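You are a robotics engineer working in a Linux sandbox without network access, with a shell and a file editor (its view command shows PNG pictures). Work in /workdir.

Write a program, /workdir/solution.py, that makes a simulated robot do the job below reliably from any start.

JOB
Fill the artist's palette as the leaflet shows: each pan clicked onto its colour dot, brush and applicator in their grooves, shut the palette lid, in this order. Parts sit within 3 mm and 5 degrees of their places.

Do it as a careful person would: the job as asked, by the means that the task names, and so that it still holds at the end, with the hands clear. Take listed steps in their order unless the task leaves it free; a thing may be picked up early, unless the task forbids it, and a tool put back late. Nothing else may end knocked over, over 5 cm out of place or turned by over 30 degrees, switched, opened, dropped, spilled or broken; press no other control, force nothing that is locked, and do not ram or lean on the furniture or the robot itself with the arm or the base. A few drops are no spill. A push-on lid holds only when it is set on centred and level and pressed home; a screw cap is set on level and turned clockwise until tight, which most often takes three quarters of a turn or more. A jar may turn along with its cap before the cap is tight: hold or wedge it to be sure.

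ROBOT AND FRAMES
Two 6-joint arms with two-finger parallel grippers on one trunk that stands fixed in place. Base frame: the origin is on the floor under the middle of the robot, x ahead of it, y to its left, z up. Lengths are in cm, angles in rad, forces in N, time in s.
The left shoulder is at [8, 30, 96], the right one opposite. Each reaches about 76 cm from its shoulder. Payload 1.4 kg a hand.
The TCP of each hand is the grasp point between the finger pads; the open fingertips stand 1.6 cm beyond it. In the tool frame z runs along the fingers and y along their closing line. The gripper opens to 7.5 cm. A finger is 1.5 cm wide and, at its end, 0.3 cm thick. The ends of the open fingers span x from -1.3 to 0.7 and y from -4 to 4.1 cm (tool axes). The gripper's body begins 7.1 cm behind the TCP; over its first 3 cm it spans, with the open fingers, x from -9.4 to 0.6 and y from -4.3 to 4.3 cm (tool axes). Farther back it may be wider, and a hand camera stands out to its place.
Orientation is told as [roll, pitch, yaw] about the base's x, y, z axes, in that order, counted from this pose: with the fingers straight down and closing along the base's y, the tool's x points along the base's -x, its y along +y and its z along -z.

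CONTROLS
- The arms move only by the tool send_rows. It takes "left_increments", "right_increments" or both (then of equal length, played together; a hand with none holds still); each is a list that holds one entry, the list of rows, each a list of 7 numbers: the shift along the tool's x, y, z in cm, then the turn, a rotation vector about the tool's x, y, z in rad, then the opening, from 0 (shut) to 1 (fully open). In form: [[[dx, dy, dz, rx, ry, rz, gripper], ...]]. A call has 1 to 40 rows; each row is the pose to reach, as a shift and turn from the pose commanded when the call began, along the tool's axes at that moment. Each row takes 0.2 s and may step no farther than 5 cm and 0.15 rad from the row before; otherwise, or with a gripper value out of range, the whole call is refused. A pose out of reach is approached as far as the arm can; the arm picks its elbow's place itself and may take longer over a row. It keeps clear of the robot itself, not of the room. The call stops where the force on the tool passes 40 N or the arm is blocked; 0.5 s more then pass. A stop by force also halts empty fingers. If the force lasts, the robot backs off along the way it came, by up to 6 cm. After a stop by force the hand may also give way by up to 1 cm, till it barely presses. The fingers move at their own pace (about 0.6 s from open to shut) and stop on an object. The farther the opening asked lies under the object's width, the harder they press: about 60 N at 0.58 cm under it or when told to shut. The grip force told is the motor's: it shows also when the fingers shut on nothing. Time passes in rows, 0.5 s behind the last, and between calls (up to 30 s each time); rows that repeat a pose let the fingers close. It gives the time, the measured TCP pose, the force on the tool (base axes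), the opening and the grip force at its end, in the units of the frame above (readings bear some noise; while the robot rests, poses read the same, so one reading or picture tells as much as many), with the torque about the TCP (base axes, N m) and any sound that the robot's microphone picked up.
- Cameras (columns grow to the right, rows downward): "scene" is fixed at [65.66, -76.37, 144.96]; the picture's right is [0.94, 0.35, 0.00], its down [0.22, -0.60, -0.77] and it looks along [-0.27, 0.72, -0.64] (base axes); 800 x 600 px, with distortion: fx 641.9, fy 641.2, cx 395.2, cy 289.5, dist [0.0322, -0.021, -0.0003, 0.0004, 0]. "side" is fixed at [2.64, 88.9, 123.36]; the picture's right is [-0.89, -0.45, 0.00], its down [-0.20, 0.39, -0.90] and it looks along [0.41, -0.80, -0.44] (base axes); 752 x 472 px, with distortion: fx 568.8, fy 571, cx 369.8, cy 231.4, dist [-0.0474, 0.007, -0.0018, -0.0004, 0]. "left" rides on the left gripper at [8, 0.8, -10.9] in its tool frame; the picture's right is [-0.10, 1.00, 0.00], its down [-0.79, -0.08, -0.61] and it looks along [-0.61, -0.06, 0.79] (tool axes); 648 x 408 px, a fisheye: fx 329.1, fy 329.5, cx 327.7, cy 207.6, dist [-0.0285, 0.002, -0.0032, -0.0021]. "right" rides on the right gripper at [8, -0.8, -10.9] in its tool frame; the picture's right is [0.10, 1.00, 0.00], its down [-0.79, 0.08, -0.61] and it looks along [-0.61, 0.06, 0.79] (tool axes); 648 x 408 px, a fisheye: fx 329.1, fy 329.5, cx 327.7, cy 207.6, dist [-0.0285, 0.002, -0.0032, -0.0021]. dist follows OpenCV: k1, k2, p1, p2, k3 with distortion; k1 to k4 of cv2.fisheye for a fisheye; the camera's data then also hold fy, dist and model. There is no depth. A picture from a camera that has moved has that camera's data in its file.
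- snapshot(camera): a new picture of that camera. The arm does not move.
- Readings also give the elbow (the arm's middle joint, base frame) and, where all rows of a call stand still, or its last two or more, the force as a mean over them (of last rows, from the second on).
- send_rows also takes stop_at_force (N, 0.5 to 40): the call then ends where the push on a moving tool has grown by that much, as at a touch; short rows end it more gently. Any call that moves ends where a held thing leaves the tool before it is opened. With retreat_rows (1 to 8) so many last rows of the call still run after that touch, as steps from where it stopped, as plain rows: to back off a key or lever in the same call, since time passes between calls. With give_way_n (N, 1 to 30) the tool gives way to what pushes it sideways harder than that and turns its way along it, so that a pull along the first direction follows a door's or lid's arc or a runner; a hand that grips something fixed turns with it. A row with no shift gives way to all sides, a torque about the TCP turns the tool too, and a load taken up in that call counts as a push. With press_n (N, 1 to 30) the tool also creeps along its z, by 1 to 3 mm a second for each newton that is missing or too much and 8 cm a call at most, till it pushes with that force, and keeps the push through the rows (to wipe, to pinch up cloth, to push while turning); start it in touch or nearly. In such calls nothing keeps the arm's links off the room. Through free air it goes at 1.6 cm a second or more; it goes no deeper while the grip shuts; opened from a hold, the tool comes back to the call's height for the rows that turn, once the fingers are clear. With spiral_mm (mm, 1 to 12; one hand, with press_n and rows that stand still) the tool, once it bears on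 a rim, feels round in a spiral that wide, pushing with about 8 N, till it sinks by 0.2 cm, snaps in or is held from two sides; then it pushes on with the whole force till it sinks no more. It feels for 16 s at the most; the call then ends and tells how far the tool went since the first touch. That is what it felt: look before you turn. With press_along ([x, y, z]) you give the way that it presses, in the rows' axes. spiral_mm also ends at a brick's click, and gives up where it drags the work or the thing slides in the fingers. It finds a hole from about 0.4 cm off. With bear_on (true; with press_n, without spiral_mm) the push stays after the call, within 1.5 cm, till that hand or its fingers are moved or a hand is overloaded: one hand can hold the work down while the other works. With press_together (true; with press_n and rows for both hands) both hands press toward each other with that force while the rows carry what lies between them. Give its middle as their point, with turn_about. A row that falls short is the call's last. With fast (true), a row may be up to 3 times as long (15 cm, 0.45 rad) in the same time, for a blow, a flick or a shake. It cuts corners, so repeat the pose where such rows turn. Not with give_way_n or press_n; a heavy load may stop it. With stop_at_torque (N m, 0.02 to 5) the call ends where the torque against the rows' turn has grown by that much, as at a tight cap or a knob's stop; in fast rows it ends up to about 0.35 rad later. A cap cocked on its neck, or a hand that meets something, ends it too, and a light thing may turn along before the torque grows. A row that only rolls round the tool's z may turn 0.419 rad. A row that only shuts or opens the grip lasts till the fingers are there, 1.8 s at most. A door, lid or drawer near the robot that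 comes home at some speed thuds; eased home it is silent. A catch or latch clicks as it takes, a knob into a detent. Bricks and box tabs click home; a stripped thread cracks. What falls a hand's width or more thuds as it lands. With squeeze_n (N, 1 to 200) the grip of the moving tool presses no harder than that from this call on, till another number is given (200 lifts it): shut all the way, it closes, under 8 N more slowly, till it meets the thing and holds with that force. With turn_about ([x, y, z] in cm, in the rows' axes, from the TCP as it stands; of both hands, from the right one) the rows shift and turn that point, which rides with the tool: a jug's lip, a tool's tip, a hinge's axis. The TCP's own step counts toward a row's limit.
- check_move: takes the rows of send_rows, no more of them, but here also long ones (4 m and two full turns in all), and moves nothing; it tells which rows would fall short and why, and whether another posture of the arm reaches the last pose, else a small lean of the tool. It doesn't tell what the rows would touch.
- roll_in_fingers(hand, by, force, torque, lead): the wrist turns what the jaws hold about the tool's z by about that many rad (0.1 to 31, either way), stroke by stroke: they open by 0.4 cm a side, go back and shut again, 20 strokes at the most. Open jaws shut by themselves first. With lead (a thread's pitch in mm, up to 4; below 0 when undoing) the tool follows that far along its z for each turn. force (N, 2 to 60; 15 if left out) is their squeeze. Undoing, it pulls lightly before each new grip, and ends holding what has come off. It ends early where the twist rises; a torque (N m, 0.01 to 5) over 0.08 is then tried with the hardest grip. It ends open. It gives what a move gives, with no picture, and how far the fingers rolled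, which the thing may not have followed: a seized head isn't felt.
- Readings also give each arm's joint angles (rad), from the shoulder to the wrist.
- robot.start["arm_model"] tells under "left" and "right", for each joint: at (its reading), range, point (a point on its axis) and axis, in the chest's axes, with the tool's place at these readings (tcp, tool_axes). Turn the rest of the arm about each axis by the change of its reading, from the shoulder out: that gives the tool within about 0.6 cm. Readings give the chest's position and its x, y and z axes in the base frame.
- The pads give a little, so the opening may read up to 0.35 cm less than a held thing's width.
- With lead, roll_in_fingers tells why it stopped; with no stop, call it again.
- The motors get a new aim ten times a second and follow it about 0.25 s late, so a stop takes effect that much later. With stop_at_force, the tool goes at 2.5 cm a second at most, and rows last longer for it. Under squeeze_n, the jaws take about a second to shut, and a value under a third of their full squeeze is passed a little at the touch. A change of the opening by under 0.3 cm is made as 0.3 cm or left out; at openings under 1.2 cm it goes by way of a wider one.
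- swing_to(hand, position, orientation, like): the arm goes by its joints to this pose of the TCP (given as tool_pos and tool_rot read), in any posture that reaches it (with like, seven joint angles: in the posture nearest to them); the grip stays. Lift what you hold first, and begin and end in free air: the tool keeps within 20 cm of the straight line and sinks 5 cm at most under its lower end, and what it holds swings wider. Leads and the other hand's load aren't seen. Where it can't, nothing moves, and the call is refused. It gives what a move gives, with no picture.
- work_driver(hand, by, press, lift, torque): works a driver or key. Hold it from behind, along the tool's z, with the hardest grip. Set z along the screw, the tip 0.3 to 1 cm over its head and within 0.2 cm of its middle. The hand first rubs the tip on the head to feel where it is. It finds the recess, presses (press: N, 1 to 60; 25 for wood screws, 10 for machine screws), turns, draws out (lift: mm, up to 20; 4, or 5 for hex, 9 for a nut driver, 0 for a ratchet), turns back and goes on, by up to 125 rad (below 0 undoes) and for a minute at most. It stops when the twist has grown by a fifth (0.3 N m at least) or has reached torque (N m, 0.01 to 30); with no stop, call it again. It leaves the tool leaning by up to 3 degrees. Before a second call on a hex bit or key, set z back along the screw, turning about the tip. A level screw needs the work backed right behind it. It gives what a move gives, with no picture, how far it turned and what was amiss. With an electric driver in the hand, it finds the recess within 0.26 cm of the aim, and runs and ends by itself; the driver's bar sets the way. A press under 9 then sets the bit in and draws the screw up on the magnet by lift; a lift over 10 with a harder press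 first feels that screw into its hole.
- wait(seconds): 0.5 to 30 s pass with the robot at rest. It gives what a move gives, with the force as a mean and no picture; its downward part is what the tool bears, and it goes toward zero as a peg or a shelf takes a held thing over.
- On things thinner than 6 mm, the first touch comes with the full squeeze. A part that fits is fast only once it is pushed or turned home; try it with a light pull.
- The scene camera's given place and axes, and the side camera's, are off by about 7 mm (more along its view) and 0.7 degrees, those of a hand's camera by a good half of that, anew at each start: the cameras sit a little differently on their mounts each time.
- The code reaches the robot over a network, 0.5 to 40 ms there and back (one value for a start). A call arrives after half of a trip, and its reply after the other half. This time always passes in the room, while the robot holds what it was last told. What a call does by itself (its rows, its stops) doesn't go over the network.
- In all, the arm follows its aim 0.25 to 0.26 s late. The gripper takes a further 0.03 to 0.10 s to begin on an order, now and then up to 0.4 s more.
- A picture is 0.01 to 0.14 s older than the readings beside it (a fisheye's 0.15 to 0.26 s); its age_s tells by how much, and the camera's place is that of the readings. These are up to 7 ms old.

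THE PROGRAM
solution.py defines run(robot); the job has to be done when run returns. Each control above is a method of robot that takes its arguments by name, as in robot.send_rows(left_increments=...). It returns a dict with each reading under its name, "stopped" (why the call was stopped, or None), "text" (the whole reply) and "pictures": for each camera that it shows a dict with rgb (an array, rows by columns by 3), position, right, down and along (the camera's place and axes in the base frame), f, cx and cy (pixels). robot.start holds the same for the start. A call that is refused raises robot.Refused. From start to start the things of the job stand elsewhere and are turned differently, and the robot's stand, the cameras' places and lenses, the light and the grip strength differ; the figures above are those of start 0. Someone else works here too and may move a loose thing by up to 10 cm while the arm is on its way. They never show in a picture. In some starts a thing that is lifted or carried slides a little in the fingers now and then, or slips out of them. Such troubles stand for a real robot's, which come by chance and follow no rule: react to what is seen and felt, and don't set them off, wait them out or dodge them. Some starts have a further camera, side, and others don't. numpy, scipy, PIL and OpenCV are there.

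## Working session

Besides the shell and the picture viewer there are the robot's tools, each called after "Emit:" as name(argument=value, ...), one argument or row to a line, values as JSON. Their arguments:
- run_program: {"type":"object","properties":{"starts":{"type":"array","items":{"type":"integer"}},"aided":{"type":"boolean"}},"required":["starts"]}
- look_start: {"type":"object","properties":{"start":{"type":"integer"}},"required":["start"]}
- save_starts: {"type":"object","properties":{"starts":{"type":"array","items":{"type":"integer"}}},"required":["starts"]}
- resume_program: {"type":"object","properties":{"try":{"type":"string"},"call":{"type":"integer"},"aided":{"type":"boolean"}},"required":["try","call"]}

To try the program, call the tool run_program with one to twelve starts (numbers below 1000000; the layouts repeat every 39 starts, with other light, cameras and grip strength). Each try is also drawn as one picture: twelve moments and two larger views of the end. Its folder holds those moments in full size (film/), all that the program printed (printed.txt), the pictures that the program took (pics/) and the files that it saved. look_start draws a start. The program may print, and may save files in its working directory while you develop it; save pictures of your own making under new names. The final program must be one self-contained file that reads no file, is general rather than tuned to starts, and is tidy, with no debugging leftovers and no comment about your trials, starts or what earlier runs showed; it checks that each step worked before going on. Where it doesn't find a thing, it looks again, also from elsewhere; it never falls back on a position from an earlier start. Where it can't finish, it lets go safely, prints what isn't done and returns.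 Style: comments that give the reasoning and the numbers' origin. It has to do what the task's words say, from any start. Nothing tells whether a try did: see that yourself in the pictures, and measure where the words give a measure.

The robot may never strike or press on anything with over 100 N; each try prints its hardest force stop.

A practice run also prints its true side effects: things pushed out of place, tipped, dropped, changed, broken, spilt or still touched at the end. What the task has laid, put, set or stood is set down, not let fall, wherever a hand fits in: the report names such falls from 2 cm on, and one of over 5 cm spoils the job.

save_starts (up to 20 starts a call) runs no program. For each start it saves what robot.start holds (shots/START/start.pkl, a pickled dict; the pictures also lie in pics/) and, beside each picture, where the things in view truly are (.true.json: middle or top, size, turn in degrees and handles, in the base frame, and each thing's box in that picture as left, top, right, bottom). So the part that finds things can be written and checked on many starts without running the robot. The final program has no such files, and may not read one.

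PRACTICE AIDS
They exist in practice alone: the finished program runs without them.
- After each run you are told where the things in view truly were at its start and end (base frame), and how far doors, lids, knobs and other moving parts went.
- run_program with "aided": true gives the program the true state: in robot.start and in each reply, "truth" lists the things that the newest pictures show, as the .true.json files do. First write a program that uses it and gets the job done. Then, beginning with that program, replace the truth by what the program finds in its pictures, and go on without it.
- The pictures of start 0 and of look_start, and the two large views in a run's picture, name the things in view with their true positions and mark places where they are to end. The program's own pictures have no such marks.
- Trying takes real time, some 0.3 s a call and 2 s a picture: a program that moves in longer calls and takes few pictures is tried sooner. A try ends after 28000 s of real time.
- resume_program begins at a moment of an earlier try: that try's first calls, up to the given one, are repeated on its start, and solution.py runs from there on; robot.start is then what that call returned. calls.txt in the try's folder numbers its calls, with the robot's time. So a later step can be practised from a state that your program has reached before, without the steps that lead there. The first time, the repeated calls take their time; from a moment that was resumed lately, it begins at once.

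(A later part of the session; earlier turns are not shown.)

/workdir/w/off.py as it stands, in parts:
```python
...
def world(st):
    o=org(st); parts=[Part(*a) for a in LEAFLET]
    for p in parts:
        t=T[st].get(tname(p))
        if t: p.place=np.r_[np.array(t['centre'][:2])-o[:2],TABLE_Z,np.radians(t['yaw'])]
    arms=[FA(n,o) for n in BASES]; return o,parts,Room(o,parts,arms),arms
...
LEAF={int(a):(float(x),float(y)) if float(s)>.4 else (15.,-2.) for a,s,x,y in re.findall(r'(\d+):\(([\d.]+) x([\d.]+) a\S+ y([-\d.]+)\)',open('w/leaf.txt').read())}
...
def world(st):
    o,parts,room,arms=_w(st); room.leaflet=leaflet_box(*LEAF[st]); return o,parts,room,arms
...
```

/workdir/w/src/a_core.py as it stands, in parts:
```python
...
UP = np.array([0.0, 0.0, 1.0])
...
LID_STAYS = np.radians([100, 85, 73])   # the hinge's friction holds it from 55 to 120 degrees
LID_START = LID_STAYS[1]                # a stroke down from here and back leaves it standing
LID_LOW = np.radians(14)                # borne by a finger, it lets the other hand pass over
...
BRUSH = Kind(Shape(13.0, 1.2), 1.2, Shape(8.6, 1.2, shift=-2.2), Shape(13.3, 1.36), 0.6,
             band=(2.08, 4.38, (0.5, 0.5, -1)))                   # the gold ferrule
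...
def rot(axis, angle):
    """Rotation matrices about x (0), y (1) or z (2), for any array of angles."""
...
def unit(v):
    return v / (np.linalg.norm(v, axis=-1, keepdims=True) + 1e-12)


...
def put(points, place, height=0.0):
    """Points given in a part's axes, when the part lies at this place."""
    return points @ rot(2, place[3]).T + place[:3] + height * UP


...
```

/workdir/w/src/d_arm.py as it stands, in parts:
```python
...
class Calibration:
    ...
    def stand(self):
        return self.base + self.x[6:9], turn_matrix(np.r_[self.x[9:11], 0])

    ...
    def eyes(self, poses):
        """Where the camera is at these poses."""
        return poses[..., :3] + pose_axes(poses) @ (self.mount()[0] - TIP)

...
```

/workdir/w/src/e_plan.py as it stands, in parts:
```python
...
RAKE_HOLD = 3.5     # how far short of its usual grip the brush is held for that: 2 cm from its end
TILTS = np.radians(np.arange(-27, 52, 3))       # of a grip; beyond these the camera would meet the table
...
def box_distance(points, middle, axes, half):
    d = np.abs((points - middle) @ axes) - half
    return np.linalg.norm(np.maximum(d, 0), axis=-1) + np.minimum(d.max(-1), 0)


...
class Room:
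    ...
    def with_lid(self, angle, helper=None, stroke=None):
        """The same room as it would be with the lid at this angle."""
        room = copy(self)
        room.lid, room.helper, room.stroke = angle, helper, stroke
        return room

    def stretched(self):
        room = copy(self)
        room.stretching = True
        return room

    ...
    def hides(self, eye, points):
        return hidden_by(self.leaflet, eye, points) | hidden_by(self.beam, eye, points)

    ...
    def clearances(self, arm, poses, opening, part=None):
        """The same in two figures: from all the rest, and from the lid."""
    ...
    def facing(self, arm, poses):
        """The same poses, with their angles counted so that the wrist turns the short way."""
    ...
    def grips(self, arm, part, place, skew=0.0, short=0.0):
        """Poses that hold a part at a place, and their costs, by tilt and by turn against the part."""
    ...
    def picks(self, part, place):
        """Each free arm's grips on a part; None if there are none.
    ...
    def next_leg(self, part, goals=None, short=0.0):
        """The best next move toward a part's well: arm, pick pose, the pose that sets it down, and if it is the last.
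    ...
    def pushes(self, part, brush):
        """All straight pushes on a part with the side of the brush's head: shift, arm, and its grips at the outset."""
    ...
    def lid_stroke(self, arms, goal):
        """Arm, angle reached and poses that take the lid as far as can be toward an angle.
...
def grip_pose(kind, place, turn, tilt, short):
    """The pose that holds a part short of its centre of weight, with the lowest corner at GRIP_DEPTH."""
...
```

```bash
cd /workdir; cat w/src/a_core.py; cat w/off.py; cat w/sub.py; cat w/lg.sh
```

```text
"""Fill the artist's palette as its leaflet shows, then shut the lid.

The wells leave 0.6 mm of room round a pan, while the fingertips lie up to 2 cm
from where the joints say. So each arm is first calibrated against the palette
with its own camera, and every part is then steered over its well in pictures
that show both. A pan snaps audibly only in its own well: that is the check.

Lengths are in cm, angles in rad. Places are in the palette's frame: the origin
is the middle of the pink well on the top face, x points from the grooves to the
hinge, y to the left, z up. Sizes of the things and of the hand were measured in
the cameras' pictures unless another source is named.
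"""
from contextlib import contextmanager, suppress
from copy import copy
from dataclasses import dataclass
from itertools import product

import cv2
import numpy as np
from scipy.optimize import least_squares, linear_sum_assignment
from scipy.spatial.transform import Rotation

UP = np.array([0.0, 0.0, 1.0])
RANDOM = np.random.default_rng(0)       # for the poses that planning tries out


class Setback(Exception):
    """A step did not work; the message says what was seen or felt."""


# ------------------------------------------------------------------ the things

TABLE_Z = -1.4
TABLE = (-24.0, 36.0, -65.0, 42.5)      # x from, x to, y from, y to
PLATE = (-10.55, 7.05, -22.3, 2.73)     # the palette's white top face
FIXTURE = (-11.8, 7.5, -23.8, 4.2)      # the dark nest that holds the palette
WELL_DEPTH = 0.5
ON_PALETTE_Z = -0.3                     # a stray part lies on the face, in a well, or askew between
DOT_RADIUS, DOT_Z = 0.62, -0.455
HINGE = np.array([7.3, np.mean(PLATE[2:]), 0.1])                # its middle
LID_LENGTH, LID_WIDTH, LID_THICKNESS = 17.85, PLATE[3] - PLATE[2], 1.1
CLASP = np.array([-18.35, 0, 1.0])      # the gold tab's middle, from the hinge, with the lid shut
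LID_OPEN = np.radians(130)              # where the open lid rests on its stop
LID_WIDE = np.radians(108)              # from here on it is out of the way at the wells
LID_STAYS = np.radians([100, 85, 73])   # the hinge's friction holds it from 55 to 120 degrees
LID_START = LID_STAYS[1]                # a stroke down from here and back leaves it standing
LID_LOW = np.radians(14)                # borne by a finger, it lets the other hand pass over
LEAFLET_LEAN = np.radians(30)


@dataclass(frozen=True)
class Shape:
    """A footprint: a rectangle, or a disc. Its x runs along the length."""
    length: float
    width: float
    round: bool = False
    shift: float = 0.0                  # of its middle along x

    def distance(self, xy):
        """Signed distance of points, given in the shape's axes, from its edge."""
        x, y = xy[..., 0] - self.shift, xy[..., 1]
        if self.round:
            return np.hypot(x, y) - self.width / 2
        dx, dy = np.abs(x) - self.length / 2, np.abs(y) - self.width / 2
        outside = np.hypot(np.maximum(dx, 0), np.maximum(dy, 0))
        return outside + np.minimum(np.maximum(dx, dy), 0)

    def outline(self, spacing=0.3, grow=0.0):
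        """Points along the edge and their outward normals, both with z = 0."""
        a, b = self.length / 2 + grow, self.width / 2 + grow
        if self.round:
            t = np.linspace(0, 2 * np.pi, max(8, int(2 * np.pi * b / spacing)), endpoint=False)
            normals = np.stack([np.cos(t), np.sin(t), 0 * t], 1)
            return normals * b, normals
        points, normals = [], []
        for (nx, ny), out, half in (((1, 0), a, b), ((-1, 0), a, b), ((0, 1), b, a), ((0, -1), b, a)):
            count = max(3, int(2 * half / spacing))
            for t in np.linspace(-half, half, count + 2)[1:-1]:
                points.append((self.shift + nx * out - ny * t, ny * out + nx * t, 0))
                normals.append((nx, ny, 0))
        return np.array(points, float), np.array(normals, float)


@dataclass(frozen=True)
class Kind:
    body: Shape
    height: float
    face: Shape                         # the evenly coloured area that is tracked
    well: Shape
    gloss: float                        # by how much (log) the lamps may brighten the face
    band: tuple = ()                    # a stick's most vivid stretch: from, to, and its colour change

    @property
    def pan(self):
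        """Pans have a metal rim, a colour dot and a snap; the two sticks just lie in their grooves."""
        return not self.band

    @property
    def lever(self):
        """How far an error in yaw moves its ends, per rad."""
        return 0.0 if self.body.round else self.body.length / 2


EYE_SHADOW = Kind(Shape(2.6, 2.6, True), 1.1, Shape(2.39, 2.39, True), Shape(2.72, 2.72, True), 0.04)
BLUSHER = Kind(Shape(4.8, 2.7), 1.1, Shape(4.54, 2.44), Shape(4.92, 2.82), 0.04)
BRUSH = Kind(Shape(13.0, 1.2), 1.2, Shape(8.6, 1.2, shift=-2.2), Shape(13.3, 1.36), 0.6,
             band=(2.08, 4.38, (0.5, 0.5, -1)))                   # the gold ferrule
APPLICATOR = Kind(Shape(7.0, 1.1), 0.95, Shape(4.0, 0.9), Shape(7.3, 1.26), 0.2,
                  band=(-2.0, 2.0, (1, -1, 0)))                 # the pink handle

# The leaflet's order, each with its well's middle and its colour as red, green
# and blue over those of the grey table, which cancels light and colour cast.
LEAFLET = [
    ("cream pan", EYE_SHADOW, (4.2, 0.0), (1.35, 1.23, 1.06)),
    ("beige pan", EYE_SHADOW, (4.2, -4.2), (1.18, 0.93, 0.71)),
    ("orange pan", EYE_SHADOW, (4.2, -8.4), (1.16, 0.64, 0.35)),
    ("brown pan", EYE_SHADOW, (4.2, -12.6), (0.61, 0.43, 0.35)),
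    ("pink pan", EYE_SHADOW, (0.0, 0.0), (1.31, 0.87, 0.97)),
    ("red pan", EYE_SHADOW, (0.0, -4.2), (0.97, 0.35, 0.37)),
    ("purple pan", EYE_SHADOW, (0.0, -8.4), (0.65, 0.44, 0.72)),
    ("black pan", EYE_SHADOW, (0.0, -12.6), (0.33, 0.32, 0.31)),
    ("yellow pan", EYE_SHADOW, (-4.2, 0.0), (1.31, 1.09, 0.42)),
    ("green pan", EYE_SHADOW, (-4.2, -4.2), (0.52, 0.72, 0.40)),
    ("teal pan", EYE_SHADOW, (-4.2, -8.4), (0.34, 0.78, 0.76)),
    ("blue pan", EYE_SHADOW, (-4.2, -12.6), (0.38, 0.48, 0.84)),
    ("pink blusher", BLUSHER, (4.2, -18.5), (1.39, 0.91, 0.97)),
    ("orange blusher", BLUSHER, (0.0, -18.5), (1.28, 0.78, 0.55)),
    ("brown blusher", BLUSHER, (-4.2, -18.5), (0.92, 0.59, 0.43)),
    ("brush", BRUSH, (-8.19, -5.3), (0.32, 0.30, 0.30)),
    ("applicator", APPLICATOR, (-8.19, -17.5), (1.02, 0.52, 0.68)),
]
STICK_ROUNDING = 0.3
HOME_YAW = -np.pi / 2                   # long parts lie along y, the brush's head to the right


class Part:
    """One thing of the job. A place is x, y, the z of its underside, and yaw."""

    def __init__(self, name, kind, well, colour):
        self.name, self.kind, self.colour = name, kind, np.array(colour)
        self.home = np.array([*well, -WELL_DEPTH, HOME_YAW])
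        self.place = None               # where it was last seen
        self.vouched = False            # a view from elsewhere has found it where the hand's own did not
        self.done = False


# -------------------------------------------------------------------- geometry

def rot(axis, angle):
    """Rotation matrices about x (0), y (1) or z (2), for any array of angles."""
    angle = np.asarray(angle, float)
    i, j = (axis + 1) % 3, (axis + 2) % 3
    m = np.zeros(angle.shape + (3, 3))
    m[..., axis, axis] = 1
    m[..., i, i] = m[..., j, j] = np.cos(angle)
    m[..., j, i], m[..., i, j] = np.sin(angle), -np.sin(angle)
    return m


def turn_matrix(vector):
    return Rotation.from_rotvec(vector).as_matrix()


def turn_vector(matrix):
    return Rotation.from_matrix(matrix).as_rotvec()


def unit(v):
    return v / (np.linalg.norm(v, axis=-1, keepdims=True) + 1e-12)


def wrap(angle, period=2 * np.pi):
    return (angle + period / 2) % period - period / 2


def put(points, place, height=0.0):
    """Points given in a part's axes, when the part lies at this place."""
    return points @ rot(2, place[3]).T + place[:3] + height * UP


def carried(thing, before, after):
    """A place or a pose after the shift and the turn about z that take before to after."""
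    turn = after[3] - before[3]
    return np.r_[after[:3] + rot(2, turn) @ (thing[:3] - before[:3]), thing[3] + turn, thing[4:]]


def distance_to(shape, place, points):
    """Signed distance, seen from above, of points from a footprint at a place."""
    return shape.distance((points[..., :2] - place[:2]) @ rot(2, place[3])[:2, :2])


def within(area, points, grow=0.0):
    x, y = points[..., 0], points[..., 1]
    return (x > area[0] - grow) & (x < area[1] + grow) & (y > area[2] - grow) & (y < area[3] + grow)


# The links, from robot.start["arm_model"]: a base joint about z, three joints
# that pitch in one plane, then a joint across the hand and the roll about it.
BASES = {"left": np.array([6.0, 30.0, 96.0]), "right": np.array([6.0, -30.0, 96.0])}
SHOULDER, UPPER_ARM, FOREARM, FOREARM_BEND, WRIST_LINK = 2.0, 26.4, 25.22, 0.24, 7.4
WRIST = np.array([-4.4, 0.0, -16.63])   # where the last two axes cross, in tool axes
# The elbow is straight at FOREARM_BEND. Under ELBOW_BENT the hand settles up to
# 1 cm high or low, so that last 0.6 cm of reach is used only where nothing else will do.
ELBOW_BENT = 0.57
JOINT_LOW = np.array([-2.5, -1.5, 0.34, -1.536, -1.536, -2.059])
JOINT_HIGH = np.array([2.5, 2.05, 3.05, 1.536, 1.536, 2.059])
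FINGERS_DOWN = np.diag([-1.0, 1.0, -1.0])


def link_pitches(q):
    """Angles from the vertical of the upper arm, the forearm and the wrist link."""
    return q[..., 1], q[..., 1] + q[..., 2] - FOREARM_BEND, q[..., 1] + q[..., 2] + q[..., 3]


def forward(q):
    """The TCP's place from the arm's base, and the tool's axes, for joint angles."""
    a, b, c = link_pitches(q)
    out = SHOULDER + UPPER_ARM * np.sin(a) + FOREARM * np.sin(b) + WRIST_LINK * np.sin(c)
    up = UPPER_ARM * np.cos(a) + FOREARM * np.cos(b) + WRIST_LINK * np.cos(c)
    axes = rot(2, q[..., 0]) @ rot(1, c) @ rot(0, q[..., 4]) @ rot(2, q[..., 5])
    wrist = np.stack([out * np.cos(q[..., 0]), out * np.sin(q[..., 0]), up], -1)
    return wrist - axes @ WRIST, axes


def inverse(tcp, axes):
    """Joint angles, elbow up. Beyond reach the elbow comes out under its limit."""
    wrist = tcp + axes @ WRIST
    heading = np.arctan2(wrist[..., 1], wrist[..., 0])
    m = rot(2, -heading) @ axes
    pitch = np.arctan2(m[..., 0, 2], m[..., 2, 2]) % (2 * np.pi)
    across = -np.arcsin(np.clip(m[..., 1, 2], -1, 1))
    roll = np.arctan2(m[..., 1, 0], m[..., 1, 1])
    out = np.hypot(wrist[..., 0], wrist[..., 1]) - SHOULDER - WRIST_LINK * np.sin(pitch)
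    up = wrist[..., 2] - WRIST_LINK * np.cos(pitch)
    cosine = (out ** 2 + up ** 2 - UPPER_ARM ** 2 - FOREARM ** 2) / (2 * UPPER_ARM * FOREARM)
    bend = np.arccos(np.clip(cosine, -1, 1))
    shoulder = np.arctan2(out, up) - np.arctan2(FOREARM * np.sin(bend), UPPER_ARM + FOREARM * np.cos(bend))
    elbow = bend + FOREARM_BEND
    return np.stack([heading, shoulder, elbow, pitch - shoulder - elbow, across, roll], -1)


# A finger's cross sections from the tip back: z, x of its slanted edge, thickness.
# Its straight edge, on the camera's side, lies at x = 0.65 and ends in a corner at x = 0.5.
TIP_CORNER = 0.5
FINGER = np.array([(1.6, -0.5, 0.3), (-1.2, -3.6, 1.0), (-2.9, -5.5, 1.8), (-5.0, -9.6, 2.7), (-6.5, -9.6, 2.9)])
RAIL = np.array([(x, y, z) for x in (-9.4, 0.6) for y in (-4.8, 4.8) for z in (-6.5, -9.0)])


def finger_pieces(opening):
    """Corners of convex pieces that make up the two fingers, in tool axes."""
    rings = [[(0.65, 0, z), (0.65, thick, z), (x, 0.3, z), (x, 0, z)] for z, x, thick in FINGER]
    rings[0][:2] = [(TIP_CORNER, 0, 1.6), (TIP_CORNER, 0.3, 1.6)]
    pieces = np.array([a + b for a, b in zip(rings, rings[1:])]) + [0, opening / 2, 0]
    return np.concatenate([pieces, pieces * [1, -1, 1]])


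import sys,pickle,time,os,glob; os.chdir("/workdir"); sys.path.insert(0,"/workdir/w")
for f in sorted(glob.glob('w/src/[a-y]_*.py')): exec(compile(open(f).read(),f,'exec'))
from lidm import org; from mont import *
np.set_printoptions(linewidth=200,suppress=True,precision=3)
T=pickle.load(open('w/T.pkl','rb'))
def tname(p): return {'brush':'palette brush','applicator':'shadow applicator'}.get(p.name,p.name.replace(' pan',' eye shadow pan').replace('blusher','blusher pan'))
def dev(*a): pass
dev_reply=dev_picture=dev_model=dev_parts=dev_held=dev_truth=dev
class FA:
    def __init__(s,side,o): s.side=side; s.model=Calibration(side,o); s.model.x[10]=np.radians(-1); s.load=np.zeros((0,3)); s.opening=4.2
def world(st):
    o=org(st); parts=[Part(*a) for a in LEAFLET]
    for p in parts:
        t=T[st].get(tname(p))
        if t: p.place=np.r_[np.array(t['centre'][:2])-o[:2],TABLE_Z,np.radians(t['yaw'])]
    arms=[FA(n,o) for n in BASES]; return o,parts,Room(o,parts,arms),arms
import re
LEAF={int(a):(float(x),float(y)) if float(s)>.4 else (15.,-2.) for a,s,x,y in re.findall(r'(\d+):\(([\d.]+) x([\d.]+) a\S+ y([-\d.]+)\)',open('w/leaf.txt').read())}
_w=world
def world(st):
    o,parts,room,arms=_w(st); room.leaflet=leaflet_box(*LEAF[st]); return o,parts,room,arms
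def loadrun(r):
    D=pickle.load(open(glob.glob(f'runs/{r}*/dev.pkl')[0],'rb')); return D
def runview(D,k):
    L=D['log'][k]; a=Arm.__new__(Arm); a.side=L['side']; a.model=Calibration(a.side,BASES[a.side]-L['base']); a.model.x=L['x']; a.model.tips=1; a.q=L['q']; a.pose=L['pose']; a.cast=D['state']['arms'][a.side]['cast']
    return a,a.view(dict(L['picture'],rgb=cv2.imdecode(L['picture']['rgb'],1)),L['q'],L['gap'])
def show(v,pts=(),k=2,box=None,mask=True):
    im=cv2.resize(v.rgb[...,::-1].clip(0,255).astype(np.uint8),None,fx=k,fy=k,interpolation=cv2.INTER_CUBIC)
    if mask: cv2.drawContours(im,cv2.findContours(cv2.resize(v.hidden,None,fx=k,fy=k),cv2.RETR_LIST,cv2.CHAIN_APPROX_NONE)[0],-1,(255,120,0),1)
    for P,c in zip(pts,((0,0,255),(0,255,0),(255,0,255))):
        for u in (v.project(P)+.5)*k-.5: cv2.circle(im,tuple(np.round(u*8).astype(int)),8,c,-1,cv2.LINE_AA,3)
    if box: im=im[int(box[1]*k):int(box[3]*k),int(box[0]*k):int(box[2]*k)]
    return im
def runs(*pats): return [os.path.basename(os.path.dirname(f)) for p in pats for f in sorted(glob.glob(f'runs/{p}*/dev.pkl'))]
def truthparts(D,k,r):
    """parts with true places at picture k (brown blusher from the job's own belief)"""
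    L=D['log'][k]; parts=[Part(*a) for a in LEAFLET]; st=int(r.split('start')[1])%39; o=org(st)
    for i,p in enumerate(parts):
        t=(L.get('truth') or {}).get(tname(p))
        if t is None and tname(p) in T[st]: t=T[st][tname(p)]; t=(t['centre'],t['yaw'],0)
        if t: p.place=np.r_[np.array(t[0])-o-[0,0,p.kind.height/2],np.radians(t[1])]; p.tilt=t[2]; p.place[2]=TABLE_Z if p.place[2]<-1.2 else p.place[2]
        else:
            later=[l['parts'][i][0] for l in D['log'][k:] if l.get('parts') and l['parts'][i][0] is not None]
            p.place=later[0] if later else D['state']['parts'][i][0]
        p.done=bool(L.get('parts') and L['parts'][i][1])
    return parts
NOTES=[]
def dev_note(**k): NOTES.append(k)
def pics(*pats,hover=None):
    for r in runs(*pats):
        D=loadrun(r)
        if len(D['log'])<20: continue
        nl=[k for k,L in enumerate(D['log']) if L['side']=='right'][0]
        for k,L in enumerate(D['log']):
            if L.get('load') or (hover is not None and bool(L.get('hover'))!=hover): continue
            if k<2*nl+3: L['x']=D['state']['arms'][L['side']]['x']
            yield r,D,k,L
BB=pickle.load(open('w/BB.pkl','rb')); BB[18]=np.array([11.,-28,TABLE_Z,1.2])
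_w2=world
def world(st):
    o,parts,room,arms=_w2(st)
    if BB[st] is not None: parts[14].place=BB[st].copy(); parts[14].place[2]=TABLE_Z
    return o,parts,room,arms
def trueorigin(D):
    ps=[Part(*a) for a in LEAFLET]; d=[np.array(D['truth'][tname(p)]['centre'])-p.home[:3]-UP*p.kind.height/2 for p,(pl,done) in zip(ps,D['state']['parts']) if done and p.kind.pan and tname(p) in D['truth']]
    return np.median(d,0) if len(d)>2 else None
def heldrecs(*pats):
    for r in runs(*pats):
        D=loadrun(r); o=trueorigin(D)
        if o is None: continue
        for h in D['held']:
            if not h['truth']: continue
            L=D['log'][h['k']]; parts=[Part(*a) for a in LEAFLET]
            for p,(pl,done) in zip(parts,L['parts']): p.place,p.done=pl,done
            p=[p for p in parts if p.name==h['name']][0]
            yield r,D,h,L,parts,p,np.r_[np.array(h['truth']['centre'])-o-UP*p.kind.height/2,np.radians(h['truth']['yaw'])]
def sub(f,*pairs):
    s=open('/workdir/w/src/'+f).read()
    for a,b in pairs:
        assert a in s,(f,a); s=s.replace(a,b)
    open('/workdir/w/src/'+f,'w').write(s)
def between(f,a,b,new):
    s=open('/workdir/w/src/'+f).read(); i=s.index(a); j=s.index(b,i+1) if b else len(s)
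    open('/workdir/w/src/'+f,'w').write(s[:i]+new+s[j:])
#!/bin/bash
# short view of a run's log
for f in runs/$1*/dev.txt; do echo "== $f"; grep -v '^~\|^  cal\|^model\|^   resid\|^parts off\|^search\|^palette score\|^origin\|^leaflet' $f | awk '/^[a-z ]*: (left|right) \[/{h=$0;next} {if(h){print h;h=""} print}' | sed 's/the commanded pose.*//' | cut -c1-${2:-170} | head -${3:-40}; done
```

```bash
cd /workdir/w; cat > q61.py <<'E'
from off import *
st=26
o,parts,room,arms=world(st)
print('origin',o,'bases',[a.model.stand()[0].round(1) for a in arms],'leaf',LEAF[st])
for p in parts: print(p.name,p.place.round(2),[round(np.linalg.norm((p.place[:3]-a.model.stand()[0])[:2]),1) for a in arms])
brush=parts[-2]
for i in (6,8):
    part=parts[i]
    for p in parts[:i]: p.place=p.home; p.done=True
    for name,R in [('open',room)]+[(f'lid{np.degrees(l):.0f}',room.with_lid(l)) for l in LID_STAYS]+[(f'lid{np.degrees(LID_STAYS[-1]):.0f}s',room.with_lid(LID_STAYS[-1]).stretched())]:
        ps=list(R.pushes(part,brush))
        best={}
        for sh,arm,g in ps:
            k=(arm.side[0],round(np.degrees(np.arctan2(sh[1],sh[0]))))
            best[k]=max(best.get(k,0),round(np.linalg.norm(sh)))
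        print(part.name,name,best)
E
python q61.py; ls ../start0 ../shots 2>/dev/null | head -60 | tr '\n' ' '
```

```text
origin [53.25 14.75 75.37] bases [array([-47.2,  15.2,  20.6]), array([-47.2, -44.8,  20.6])] leaf (15.0, -9.4)
cream pan [-20.65  -0.95  -1.4    2.22] [np.float64(31.1), np.float64(51.2)]
beige pan [ -2.75 -29.55  -1.4   -2.16] [np.float64(63.1), np.float64(47.0)]
orange pan [-13.35  14.55  -1.4    1.1 ] [np.float64(33.9), np.float64(68.3)]
brown pan [ -4.05 -39.45  -1.4   -0.86] [np.float64(69.7), np.float64(43.5)]
pink pan [ 16.75 -50.25  -1.4   -1.31] [np.float64(91.6), np.float64(64.2)]
red pan [-15.75  21.55  -1.4   -1.69] [np.float64(32.1), np.float64(73.4)]
purple pan [ 20.95 -22.65  -1.4    0.14] [np.float64(78.0), np.float64(71.7)]
black pan [-4.15 11.85 -1.4   2.22] [np.float64(43.2), np.float64(71.1)]
yellow pan [ 19.25 -14.35  -1.4   -2.43] [np.float64(72.8), np.float64(73.1)]
green pan [ 0.25 20.15 -1.4   2.71] [np.float64(47.8), np.float64(80.4)]
teal pan [ 14.45 -32.85  -1.4    1.78] [np.float64(78.2), np.float64(62.8)]
blue pan [ 0.25 28.05 -1.4   1.54] [np.float64(49.2), np.float64(86.9)]
pink blusher [-16.95 -20.55  -1.4    2.13] [np.float64(46.9), np.float64(38.8)]
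orange blusher [  4.55 -44.25  -1.4   -2.02] [np.float64(78.9), np.float64(51.8)]
brown blusher [ 10.91 -54.21  -1.4    1.15] [np.float64(90.6), np.float64(58.9)]
brush [-8.95 35.55 -1.4  -0.61] [np.float64(43.3), np.float64(89.0)]
applicator [ 6.45  7.65 -1.4   2.88] [np.float64(54.2), np.float64(75.0)]
purple pan open {('r', 104): 2, ('r', 113): 4, ('r', -50): 4, ('r', -41): 2}
purple pan lid100 {('r', 113): 1, ('r', -50): 3, ('r', -41): 2}
purple pan lid85 {('r', 113): 2, ('r', -50): 4, ('r', -41): 2}
purple pan lid73 {('r', 104): 1, ('r', 113): 3, ('r', -58): 5, ('r', -50): 4, ('r', -41): 2}
purple pan lid73s {('r', 104): 1, ('r', 113): 3, ('r', -58): 5, ('r', -50): 4, ('r', -41): 2, ('r', -33): 1}
yellow pan open {}
yellow pan lid100 {}
yellow pan lid85 {}
yellow pan lid73 {('r', 139): 1}
yellow pan lid73s {('r', 139): 1, ('r', -24): 1}
../shots: 0 1 10 11 12 13 14 15 16 17 18 19 2 20 21 22 23 24 25 26 27 28 29 3 30 31 32 321 322 33 34 35 36 37 38 39 4 5 6 7 8 9  ../start0: pics 
```

```bash
cd /workdir/w; cat > q62.py <<'E'
from off import *
st=26
o,parts,room,arms=world(st)
brush=parts[-2]
strokes={arm: room.with_lid(LID_START).lid_stroke([arm],LID_LOW) for arm in arms}
borne=[room.with_lid(s[1],a,s[2]) for a,s in strokes.items() if s]
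for i in (6,8):
    part=parts[i]
    for p in parts[:i]: p.place=p.home; p.done=True
    for R in borne:
        ps=list(R.pushes(part,brush))
        best={}
        for sh,arm,g in ps:
            k=(arm.side[0],round(np.degrees(np.arctan2(sh[1],sh[0]))))
            best[k]=max(best.get(k,0),round(np.linalg.norm(sh)))
        print(part.name,R.helper.side,np.degrees(R.lid).round(),R.stroke[-1].round(1),best)
        if R.helper.side=='left':
            for sh,arm,g in ps:
                if round(np.linalg.norm(sh)) in (4,7,10):
                    e=part.place+np.r_[sh-unit(sh),0]
                    print('  ',sh.round(1),e.round(1),[bool(r.picks(part,e)) for r in (R,R.stretched(),room.with_lid(LID_STAYS[-1]))], 'leg',(lambda l:l and l[3])(R.next_leg(brush,{arm:g},RAKE_HOLD)))
E
python q62.py
```

```text
purple pan left 14.0 [-7.1  0.9  4.3 -0.8  1.  -2. ] {('r', 96): 2, ('r', -76): 8, ('r', 104): 5, ('r', -67): 6, ('r', 113): 5, ('r', -58): 5, ('r', -50): 4, ('r', -41): 2}
   [ 1.  -3.9 -0. ] [ 21.7 -25.6  -1.4   0.1] [False, False, False] leg None
   [ 1.7 -6.8 -0. ] [ 22.4 -28.5  -1.4   0.1] [False, False, False] leg None
   [-1.   3.9  0. ] [ 20.2 -19.7  -1.4   0.1] [False, False, False] leg None
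   [ 1.6 -3.7 -0. ] [ 22.1 -25.4  -1.4   0.1] [False, False, False] leg None
   [-1.6  3.7  0. ] [ 19.8 -19.9  -1.4   0.1] [False, False, False] leg None
   [ 2.1 -3.4 -0. ] [ 22.5 -25.2  -1.4   0.1] [False, False, False] leg None
   [ 2.6 -3.1 -0. ] [ 22.9 -24.9  -1.4   0.1] [False, False, False] leg None
purple pan right 14.0 [ -7.5 -21.1   4.4   0.8   0.9   2.2] {}
yellow pan left 14.0 [-7.1  0.9  4.3 -0.8  1.  -2. ] {('r', 113): 1, ('r', 122): 3, ('r', 130): 4, ('r', 139): 4, ('r', -33): 3}
   [-2.6  3.1  0. ] [ 17.3 -12.1  -1.4  -2.4] [False, False, False] leg None
   [-3.   2.6  0. ] [ 17.  -12.4  -1.4  -2.4] [False, False, False] leg None
yellow pan right 14.0 [ -7.5 -21.1   4.4   0.8   0.9   2.2] {}
```

```bash
cd /workdir/w; cat > q63.py <<'E'
from off import *
st=26
o,parts,room,arms=world(st)
brush=parts[-2]
strokes={arm: room.with_lid(LID_START).lid_stroke([arm],LID_LOW) for arm in arms}
borne=[room.with_lid(s[1],a,s[2]) for a,s in strokes.items() if s]
part=parts[8]
for p in parts[:8]: p.place=p.home; p.done=True
R=borne[1]; arm=arms[0]
outline = put(part.kind.body.outline()[0], part.place) - part.place[:3]
others = copy(R); others.parts = [other for other in R.parts if other not in (part, brush)]
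for yaw in np.radians([-30,-24,-18,-12,-6,0,6]):
  for gap in (1.0,0.5):
    along, way = rot(2, yaw)[:, 0], -rot(2, yaw)[:, 1]
    behind = np.max(-outline @ way) + BRUSH.body.width / 2 + gap
    place = np.r_[part.place[:3] - behind * way - (BRUSH.body.length / 2 - 2) * along, yaw]
    pts=put(BRUSH.body.outline(0.8)[0], place)
    poses=R.facing(arm,grip_pose(BRUSH,place,np.array([0.]),TILTS[:,None],RAKE_HOLD))[:,0]
    cl=R.clearances(arm,poses,2.8,brush)
    free=room.with_lid(LID_LOW).clearances(arm,poses,2.8,brush)
    c73=room.with_lid(LID_STAYS[-1]).clearances(arm,poses,2.8,brush)
    print(np.degrees(yaw).round(),gap,'leaf room',box_distance(pts,*R.leaflet).min().round(2),'grip',poses[-1,:2].round(1),'cl',cl.min(1).max().round(2),np.degrees(TILTS[cl.min(1).argmax()]).round(),'nohelper',free.min(1).max().round(2),'73',c73.min(1).max().round(2),'hid',R.hides(arm.model.eyes(poses)+2.2*UP, place[:3]+[-1.5,0,1]).sum(), R.grips(arm,brush,place,short=RAKE_HOLD)[1][:,0].min().round(2))
E
python q63.py; ls ../shots/26/pics
```

```text
-30.0 1.0 leaf room -0.57 grip [13.1 -7.4] cl -0.91 39.0 nohelper -0.91 73 -2.57 hid 0 inf
-30.0 0.5 leaf room -0.44 grip [12.8 -7.9] cl -0.97 39.0 nohelper -0.97 73 -2.33 hid 0 inf
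-24.0 1.0 leaf room -0.27 grip [12.4 -8.1] cl -0.41 36.0 nohelper -0.41 73 -2.07 hid 0 inf
-24.0 0.5 leaf room -0.07 grip [12.2 -8.6] cl -0.46 36.0 nohelper -0.46 73 -2.0 hid 0 inf
-18.0 1.0 leaf room 0.02 grip [11.8 -8.9] cl -0.68 36.0 nohelper -0.68 73 -2.23 hid 0 inf
-18.0 0.5 leaf room 0.36 grip [11.6 -9.3] cl -0.72 36.0 nohelper -0.72 73 -2.32 hid 0 inf
-12.0 1.0 leaf room 0.47 grip [11.2 -9.7] cl -0.89 36.0 nohelper -0.89 73 -2.75 hid 1 inf
-12.0 0.5 leaf room 0.93 grip [ 11.1 -10.2] cl -0.91 36.0 nohelper -0.91 73 -2.85 hid 1 inf
-6.0 1.0 leaf room 0.96 grip [ 10.8 -10.5] cl -1.03 36.0 nohelper -1.03 73 -3.28 hid 1 inf
-6.0 0.5 leaf room 1.46 grip [ 10.7 -11. ] cl -1.05 36.0 nohelper -1.05 73 -3.23 hid 1 inf
0.0 1.0 leaf room 1.46 grip [ 10.4 -11.5] cl -1.26 48.0 nohelper -1.26 73 -2.9 hid 1 inf
0.0 0.5 leaf room 1.95 grip [ 10.4 -12. ] cl -1.26 48.0 nohelper -1.26 73 -2.9 hid 1 inf
6.0 1.0 leaf room 1.55 grip [ 10.2 -12.4] cl -1.24 48.0 nohelper -1.24 73 -2.7 hid 1 inf
6.0 0.5 leaf room 2.05 grip [ 10.2 -12.9] cl -1.25 48.0 nohelper -1.25 73 -2.75 hid 1 inf
000_left.json
000_left.png
000_left.true.json
000_right.json
000_right.png
000_right.true.json
000_scene.json
000_scene.png
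000_scene.true.json
000_side.json
000_side.png
000_side.true.json
```

Emit:
look_start(
  start=26,
)

```text
clock: 0.0
left_tool_pos: [39.74, 29.93, 88.38]
left_tool_rot: [-0.003, 0.0, -0.004]
left_contact_force: [-0.8, 0.5, -0.2]
left_torque: [-0.01, -0.02, 0.01]
left_opening: 7.49
left_finger_force: 0.0
left_joint angles: [0.002, 0.469, 0.0, 1.628, 1.044, 1.567, -0.003]
left_elbow: [19.91, 30.01, 119.49]
right_tool_pos: [39.73, -30.21, 88.4]
right_tool_rot: [-0.003, -0.002, 0.0]
right_contact_force: [0.7, -0.7, -0.7]
right_torque: [-0.01, -0.01, -0.01]
right_opening: 7.49
right_finger_force: 0.1
right_joint angles: [-0.003, 0.468, 0.0, 1.63, 1.042, 1.574, -0.003]
right_elbow: [19.9, -30.09, 119.6]
chest position: [-0.0, -0.01, 96.0]
chest axes: [[1.0, 0.0, 0.0], [0.0, 1.0, 0.0], [0.0, 0.0, 1.0]]
pictures: runs/046_start26/pics/000_scene.png, runs/046_start26/pics/000_right.png, runs/046_start26/pics/000_left.png, runs/046_start26/pics/000_side.png
```

View /workdir/runs/046_start26/pics/000_scene.png

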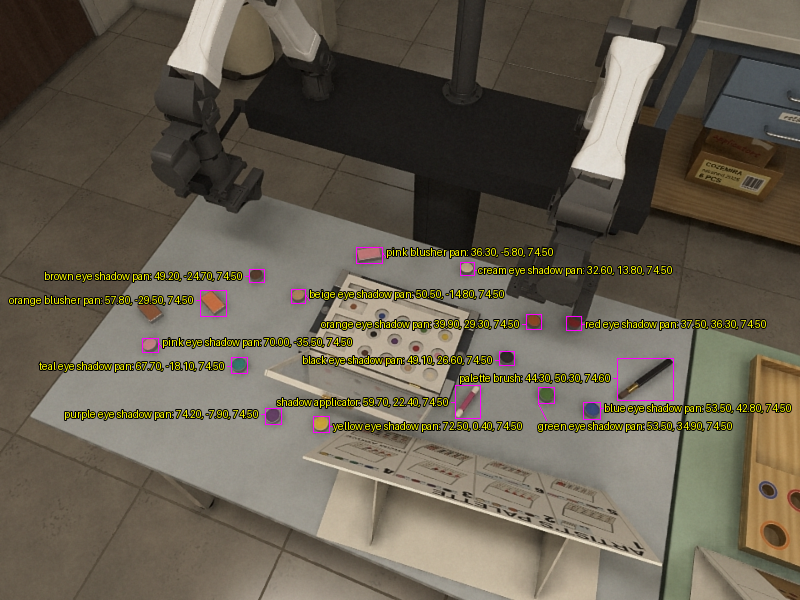

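```bash
cd /workdir; cat w/src/d_arm.py
```

```text
# ------------------------------------------------------------------------ arms

# A pose is x, y, z of the point between the fingertips, then yaw, tilt and roll.
# With yaw along the arm's heading, tilt leans the fingers outward, which lengthens
# the reach; the closing line stays level as long as roll is zero.
TIP = np.array([0.0, 0.0, 1.6])
POSE_WEIGHTS = np.array([1, 1, 1, 25, 25, 25])     # about how far a rad moves the wrist
FULL_OPENING = 7.5
# The joints stick by up to half a degree. Those that a descent does not turn are
# swung this far before each stop, so that they always stick on the same side.
SWING = np.array([0.016, 0, 0, 0, 0.016, 0.016])
STIFFNESS = np.array([8000, 7500, 7500, 1200, 1200, 1000])     # N cm per rad, from pushes on the table


def pose_axes(poses):
    return rot(2, poses[..., 3]) @ rot(1, -poses[..., 4]) @ FINGERS_DOWN @ rot(2, poses[..., 5])


def raised(pose, height):
    return pose + np.multiply.outer(height, [0, 0, 1, 0, 0, 0])


def span(a, b):
    return np.linalg.norm((b - a) * POSE_WEIGHTS, axis=-1)


def line(a, b, step):
    """Poses from a (left out) to b, at most step apart."""
    return np.linspace(a, b, 1 + max(1, int(np.ceil(span(a, b) / step - 1e-6))))[1:]


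def folded(angle):
    """The change of the joints that bends the elbow and draws the hand straight toward the shoulder."""
    return np.multiply.outer(angle, [0, -0.49, 1, -0.51, 0, 0])


def weight_moments(q):
    """The moments (N m) of the arm's own weight about joints 2 to 5, for rough link masses."""
    a, b, c = link_pitches(q)
    hand = rot(1, c) @ rot(0, q[..., 4]) @ rot(2, q[..., 5]) @ (np.array([-4, 0, -11]) - WRIST)
    wrist = 1.15 * WRIST_LINK * np.sin(c) + 0.75 * hand[..., 0]
    elbow = wrist + 2.11 * FOREARM * np.sin(b)
    return 0.0981 * np.stack([elbow + 3.25 * UPPER_ARM * np.sin(a), elbow, wrist, -0.75 * hand[..., 1] * np.cos(c)], -1)


class Calibration:
    """Where an arm's hand and camera truly are for given joint readings."""

    # The unknowns and their spread: joint offsets, the base's shift and lean,
    # the camera's shift and turn on its mount, and the sag per N m of joints 2 to 5.
    SPREAD = np.r_[[0.05] * 6, 2, 2, 2, 0.008, 0.02, [0.4] * 3, [0.007] * 3, 0.001, 0.002, 0.005, 0.01]
    USUAL_SAG = np.array([0.0007, 0, 0.01, 0.021])

    def __init__(self, side, origin):
        self.base = BASES[side] - origin
        sign = 1 if side == "left" else -1          # the mount is as the robot's description gives it
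        along = unit(np.array([-0.609, -0.06 * sign, 0.791]))
        right = unit(np.cross(along, [1, 0.098 * sign, 0]))
        self.nominal = np.array([8.01, 0.8 * sign, -10.97]), np.stack([right, np.cross(along, right), along], 1)
        self.x = np.zeros(len(self.SPREAD))
        self.fixes = []                 # joint readings, camera place and axes, weights
        self.tips = None                # a picture, and the open fingertips' pixels in it

    def sag(self, q):
        return np.insert(weight_moments(q) * (self.USUAL_SAG + self.x[17:]), [0, 4], 0, axis=-1)

    def stand(self):
        return self.base + self.x[6:9], turn_matrix(np.r_[self.x[9:11], 0])

    def mount(self):
        """The camera's place and axes in tool axes."""
        return self.nominal[0] + self.x[11:14], turn_matrix(self.x[14:17]) @ self.nominal[1]

    def flattest(self, q):
        """The elbow's bend, as read, at which the arm truly reaches farthest.

        The hand's offset in pitch, at its lever of 23 cm, comes with a like shift of the base
        along x. In truth the elbow bears that shift, by an angle of flattest ** 2 / bend. The
        reach goes with the bend's square, so this angle's square adds to it, whatever its sign.
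        """
        shift = 23 * self.x[2:4].sum() * np.cos(q[..., 0])
        return np.sqrt(4 * np.abs(shift) / (UPPER_ARM + FOREARM))

    def tool(self, q):
        base, lean = self.stand()
        bend = np.maximum(q[..., 2] - FOREARM_BEND, 0.05)
        q = q + self.x[:6] + folded(np.hypot(bend, self.flattest(q) ** 2 / bend) - bend)
        tcp, axes = forward(q + self.sag(q))
        return base + tcp @ lean.T, lean @ axes

    def camera(self, q):
        (tcp, axes), (place, turn) = self.tool(q), self.mount()
        return tcp + axes @ place, axes @ turn

    def eyes(self, poses):
        """Where the camera is at these poses."""
        return poses[..., :3] + pose_axes(poses) @ (self.mount()[0] - TIP)

    def joints(self, poses):
        """The joint readings at which the hand truly has these poses."""
        base, lean = self.stand()
        axes = pose_axes(poses)
        q = inverse((poses[..., :3] - axes @ TIP - base) @ lean, lean.T @ axes)
        q = q - self.sag(q) - self.x[:6]
        # The bend as in tool, solved for its reading; beyond reach that comes out under the flattest.
        bend = np.maximum(q[..., 2] - FOREARM_BEND, 0)
        root = np.sqrt(np.maximum(bend ** 4 - 4 * self.flattest(q) ** 4, 0))
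        return q + folded(np.sqrt((bend ** 2 + root) / 2) - bend)

    def add(self, q, view, covariance):
        """Take in where a picture of the palette put the camera, and fit all anew."""
        # Play in the gears leaves 0.3 mm and 0.001 rad that no model explains.
        covariance = covariance + np.diag(np.repeat([0.03, 0.001], 3) ** 2)
        self.fixes.append((q, view.position, view.axes, np.linalg.inv(np.linalg.cholesky(covariance))))
        self.fit()

    def fit(self):
        q, positions, axes, weights = (np.array(a) for a in zip(*self.fixes))

        def misses(scaled):
            self.x = scaled * self.SPREAD
            position, turn = self.camera(q)
            errors = np.c_[positions - position, turn_vector(axes @ turn.transpose(0, 2, 1))]
            tips = []
            if self.tips:
                tips = View(self.tips[0], *self.mount()).project(fingertips(FULL_OPENING)) - self.tips[1]
            return np.r_[np.einsum("nij,nj->ni", weights, errors).ravel(), np.ravel(tips), scaled]

        self.x = least_squares(misses, self.x / self.SPREAD, loss="soft_l1", f_scale=2, x_scale="jac").x * self.SPREAD


class Arm:
    """Moves one arm to true poses, and keeps track of what it was last told."""

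    def __init__(self, robot, side):
        self.robot, self.side = robot, side
        self.model = None               # set once the palette is found
        self.pose = None                # the pose last aimed at
        self.opening = FULL_OPENING
        self.load = np.zeros((0, 3))    # the corners of what it holds, in tool axes
        self.lag = np.zeros(6)          # how far the joints stop short after a slow descent
        self.heard = ""                 # the sounds since this was last cleared
        self.cast = np.ones(3)          # its camera's colour cast
        self.read(robot.start)
        self.command = forward(self.q)

    def read(self, reply):
        axes = Rotation.from_euler("xyz", reply[self.side + "_tool_rot"]).as_matrix() @ FINGERS_DOWN
        self.q = inverse(reply[self.side + "_tool_pos"] - BASES[self.side], axes)
        self.posture = list(reply[self.side + "_joint angles"])
        self.gap = reply[self.side + "_opening"]
        self.heard += str(reply.get("heard", ""))
        dev_reply(self, reply)  #dev

    def actual(self):
        """The pose last aimed at, with the position and yaw that the joints have truly reached."""
        tcp, axes = self.model.tool(self.q)
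        turned = turn_vector(axes @ pose_axes(self.pose).T)[2]
        return np.r_[tcp + axes @ TIP, self.pose[3] + turned, self.pose[4:]]

    def swing(self, tcp, axes):
        """Go to a reading given outright, which also makes the command known exactly."""
        angles = Rotation.from_matrix(axes @ FINGERS_DOWN).as_euler("xyz")
        self.read(self.robot.swing_to(hand=self.side, position=(tcp + BASES[self.side]).tolist(),
                                      orientation=angles.tolist(), like=self.posture))
        self.command = tcp, axes

    def send(self, joints, **options):
        """Play rows of joint angles. A stop leaves the hand where the robot has put it."""
        path = np.concatenate([inverse(*self.command)[None], np.clip(joints, JOINT_LOW, JOINT_HIGH)])
        tcp, axes = forward(path)
        # Split what is longer than a row may be: 5 cm and 0.15 rad, less a reserve.
        sizes = np.maximum(np.linalg.norm(np.diff(tcp, axis=0), axis=1) / 4,
                           np.linalg.norm(turn_vector(axes[:-1].transpose(0, 2, 1) @ axes[1:]), axis=1) / 0.125)
        joints = np.concatenate([np.linspace(a, b, 2 + int(size))[1:] for a, b, size in zip(path, path[1:], sizes)])
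        # Twenty rows turn by less than pi, so the rows' rotation vectors stay continuous.
        for chunk in np.array_split(joints, 1 + (len(joints) - 1) // 20):
            (tcp, axes), (last_tcp, last_axes) = forward(chunk), self.command
            rows = np.c_[(tcp - last_tcp) @ last_axes, turn_vector(last_axes.T @ axes),
                         np.full(len(chunk), min(1, self.opening / FULL_OPENING))]
            reply = self.robot.send_rows(**{self.side + "_increments": [rows.tolist()]}, **options)
            self.read(reply)
            self.command = tcp[-1], axes[-1]
            trouble = reply["stopped"] or next((reply[key] for key in reply if "out of reach" in key), None)
            if trouble:
                self.command = forward(self.q)
                raise Setback(f"the {self.side} arm did not get there: {trouble}")

    def move(self, poses, offsets=0):
        """Go through poses, with these offsets on the joints. After a stop, the pose is the nearest of them."""
        poses = np.array([self.pose, *poses])
        joints = self.model.joints(poses)
        try:
            self.send(joints[1:] + self.lag + offsets)
            self.pose = poses[-1]
        except Setback:
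            self.pose = poses[np.linalg.norm(joints - self.q, axis=1).argmin()]
            raise

    def grip(self, opening, squeeze=25):
        """Open or shut; a row that does nothing else lasts till the fingers are there."""
        self.opening = opening
        self.send(inverse(*self.command)[None], squeeze_n=squeeze)

    def settle(self, pose, way=(), rise=1.2, tolerance=np.inf, lever=0.0):
        """Come down slowly on a pose, after these poses, and hop till it is met within tolerance.

        Friction stops the joints some millimetres short, but by the same amount
        each time if they arrive in the same way, so the shortfall is added on.
        An error in yaw counts as it shows at this lever from the fingertips.
        """
        aim = self.model.joints(pose)
        for _ in range(5):
            steps = int(np.ceil(rise / 0.25))
            descent = raised(pose, rise * np.r_[[1] * 5, np.linspace(1, 0, steps + 1)[1:], 0, 0])
            before, way = way if len(way) else line(self.pose, raised(pose, rise), 1.5), ()
            self.move([*before, *descent], -np.outer(np.pad([0.5, 1, 1, 0.6, 0.25], (len(before), steps + 2)), SWING))
            shortfall = np.clip(aim - self.q, -0.015, 0.015)
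            self.lag = np.clip(self.lag + shortfall, -0.03, 0.03)
            dev(f"  settle err {(self.actual() - pose)[:4] * [1, 1, 1, 57.3]} lag {np.degrees(self.lag)}", 2)  #dev
            if np.linalg.norm((self.actual() - pose)[:4] * [1, 1, 0.6, lever]) < tolerance:
                break

    @contextmanager
    def pushing(self, force):
        """Press straight down, by 3 N a row, and ease off at the end. The joints act as springs."""
        rest = inverse(*self.command)
        tcp, axes = forward(rest + 1e-4 * np.eye(7, 6, -1))
        heights = (tcp + axes @ TIP)[:, 2]
        full = rest - force * (heights[1:] - heights[0]) / 1e-4 / STIFFNESS
        steps = int(np.ceil(force / 3))
        self.send(np.r_[np.linspace(rest, full, steps + 1)[1:], [full, full]])
        yield
        self.send(np.linspace(full, rest, steps // 2 + 2)[1:])

    def view(self, picture, q, gap):
        """A picture of this arm's camera, placed by the calibration, with the hand masked."""
        picture = balanced(picture, self.cast)
        in_hand = View(picture, *self.model.mount())
        # Until the fingertips are located, the mount's error shifts them by some 15 pixels.
        for piece in [*finger_pieces(gap), RAIL]:
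            in_hand.hide(piece, 5 if self.model.tips else 16)
        return View(picture, *self.model.camera(q), in_hand.hidden)

    def look(self):
        reply = self.robot.snapshot(camera=self.side)
        picture = reply["pictures"][self.side]
        self.heard += str(reply.get("heard", ""))
        dev_picture(self, picture)  #dev
        if reply.get("heard"): dev(f"HEARD in snapshot {reply['heard']}")  #dev
        # A held part's face shows right up to the pads, so the mask keeps back from them.
        return self.view(picture, self.q, self.gap + (0.9 if len(self.load) else 0))
```

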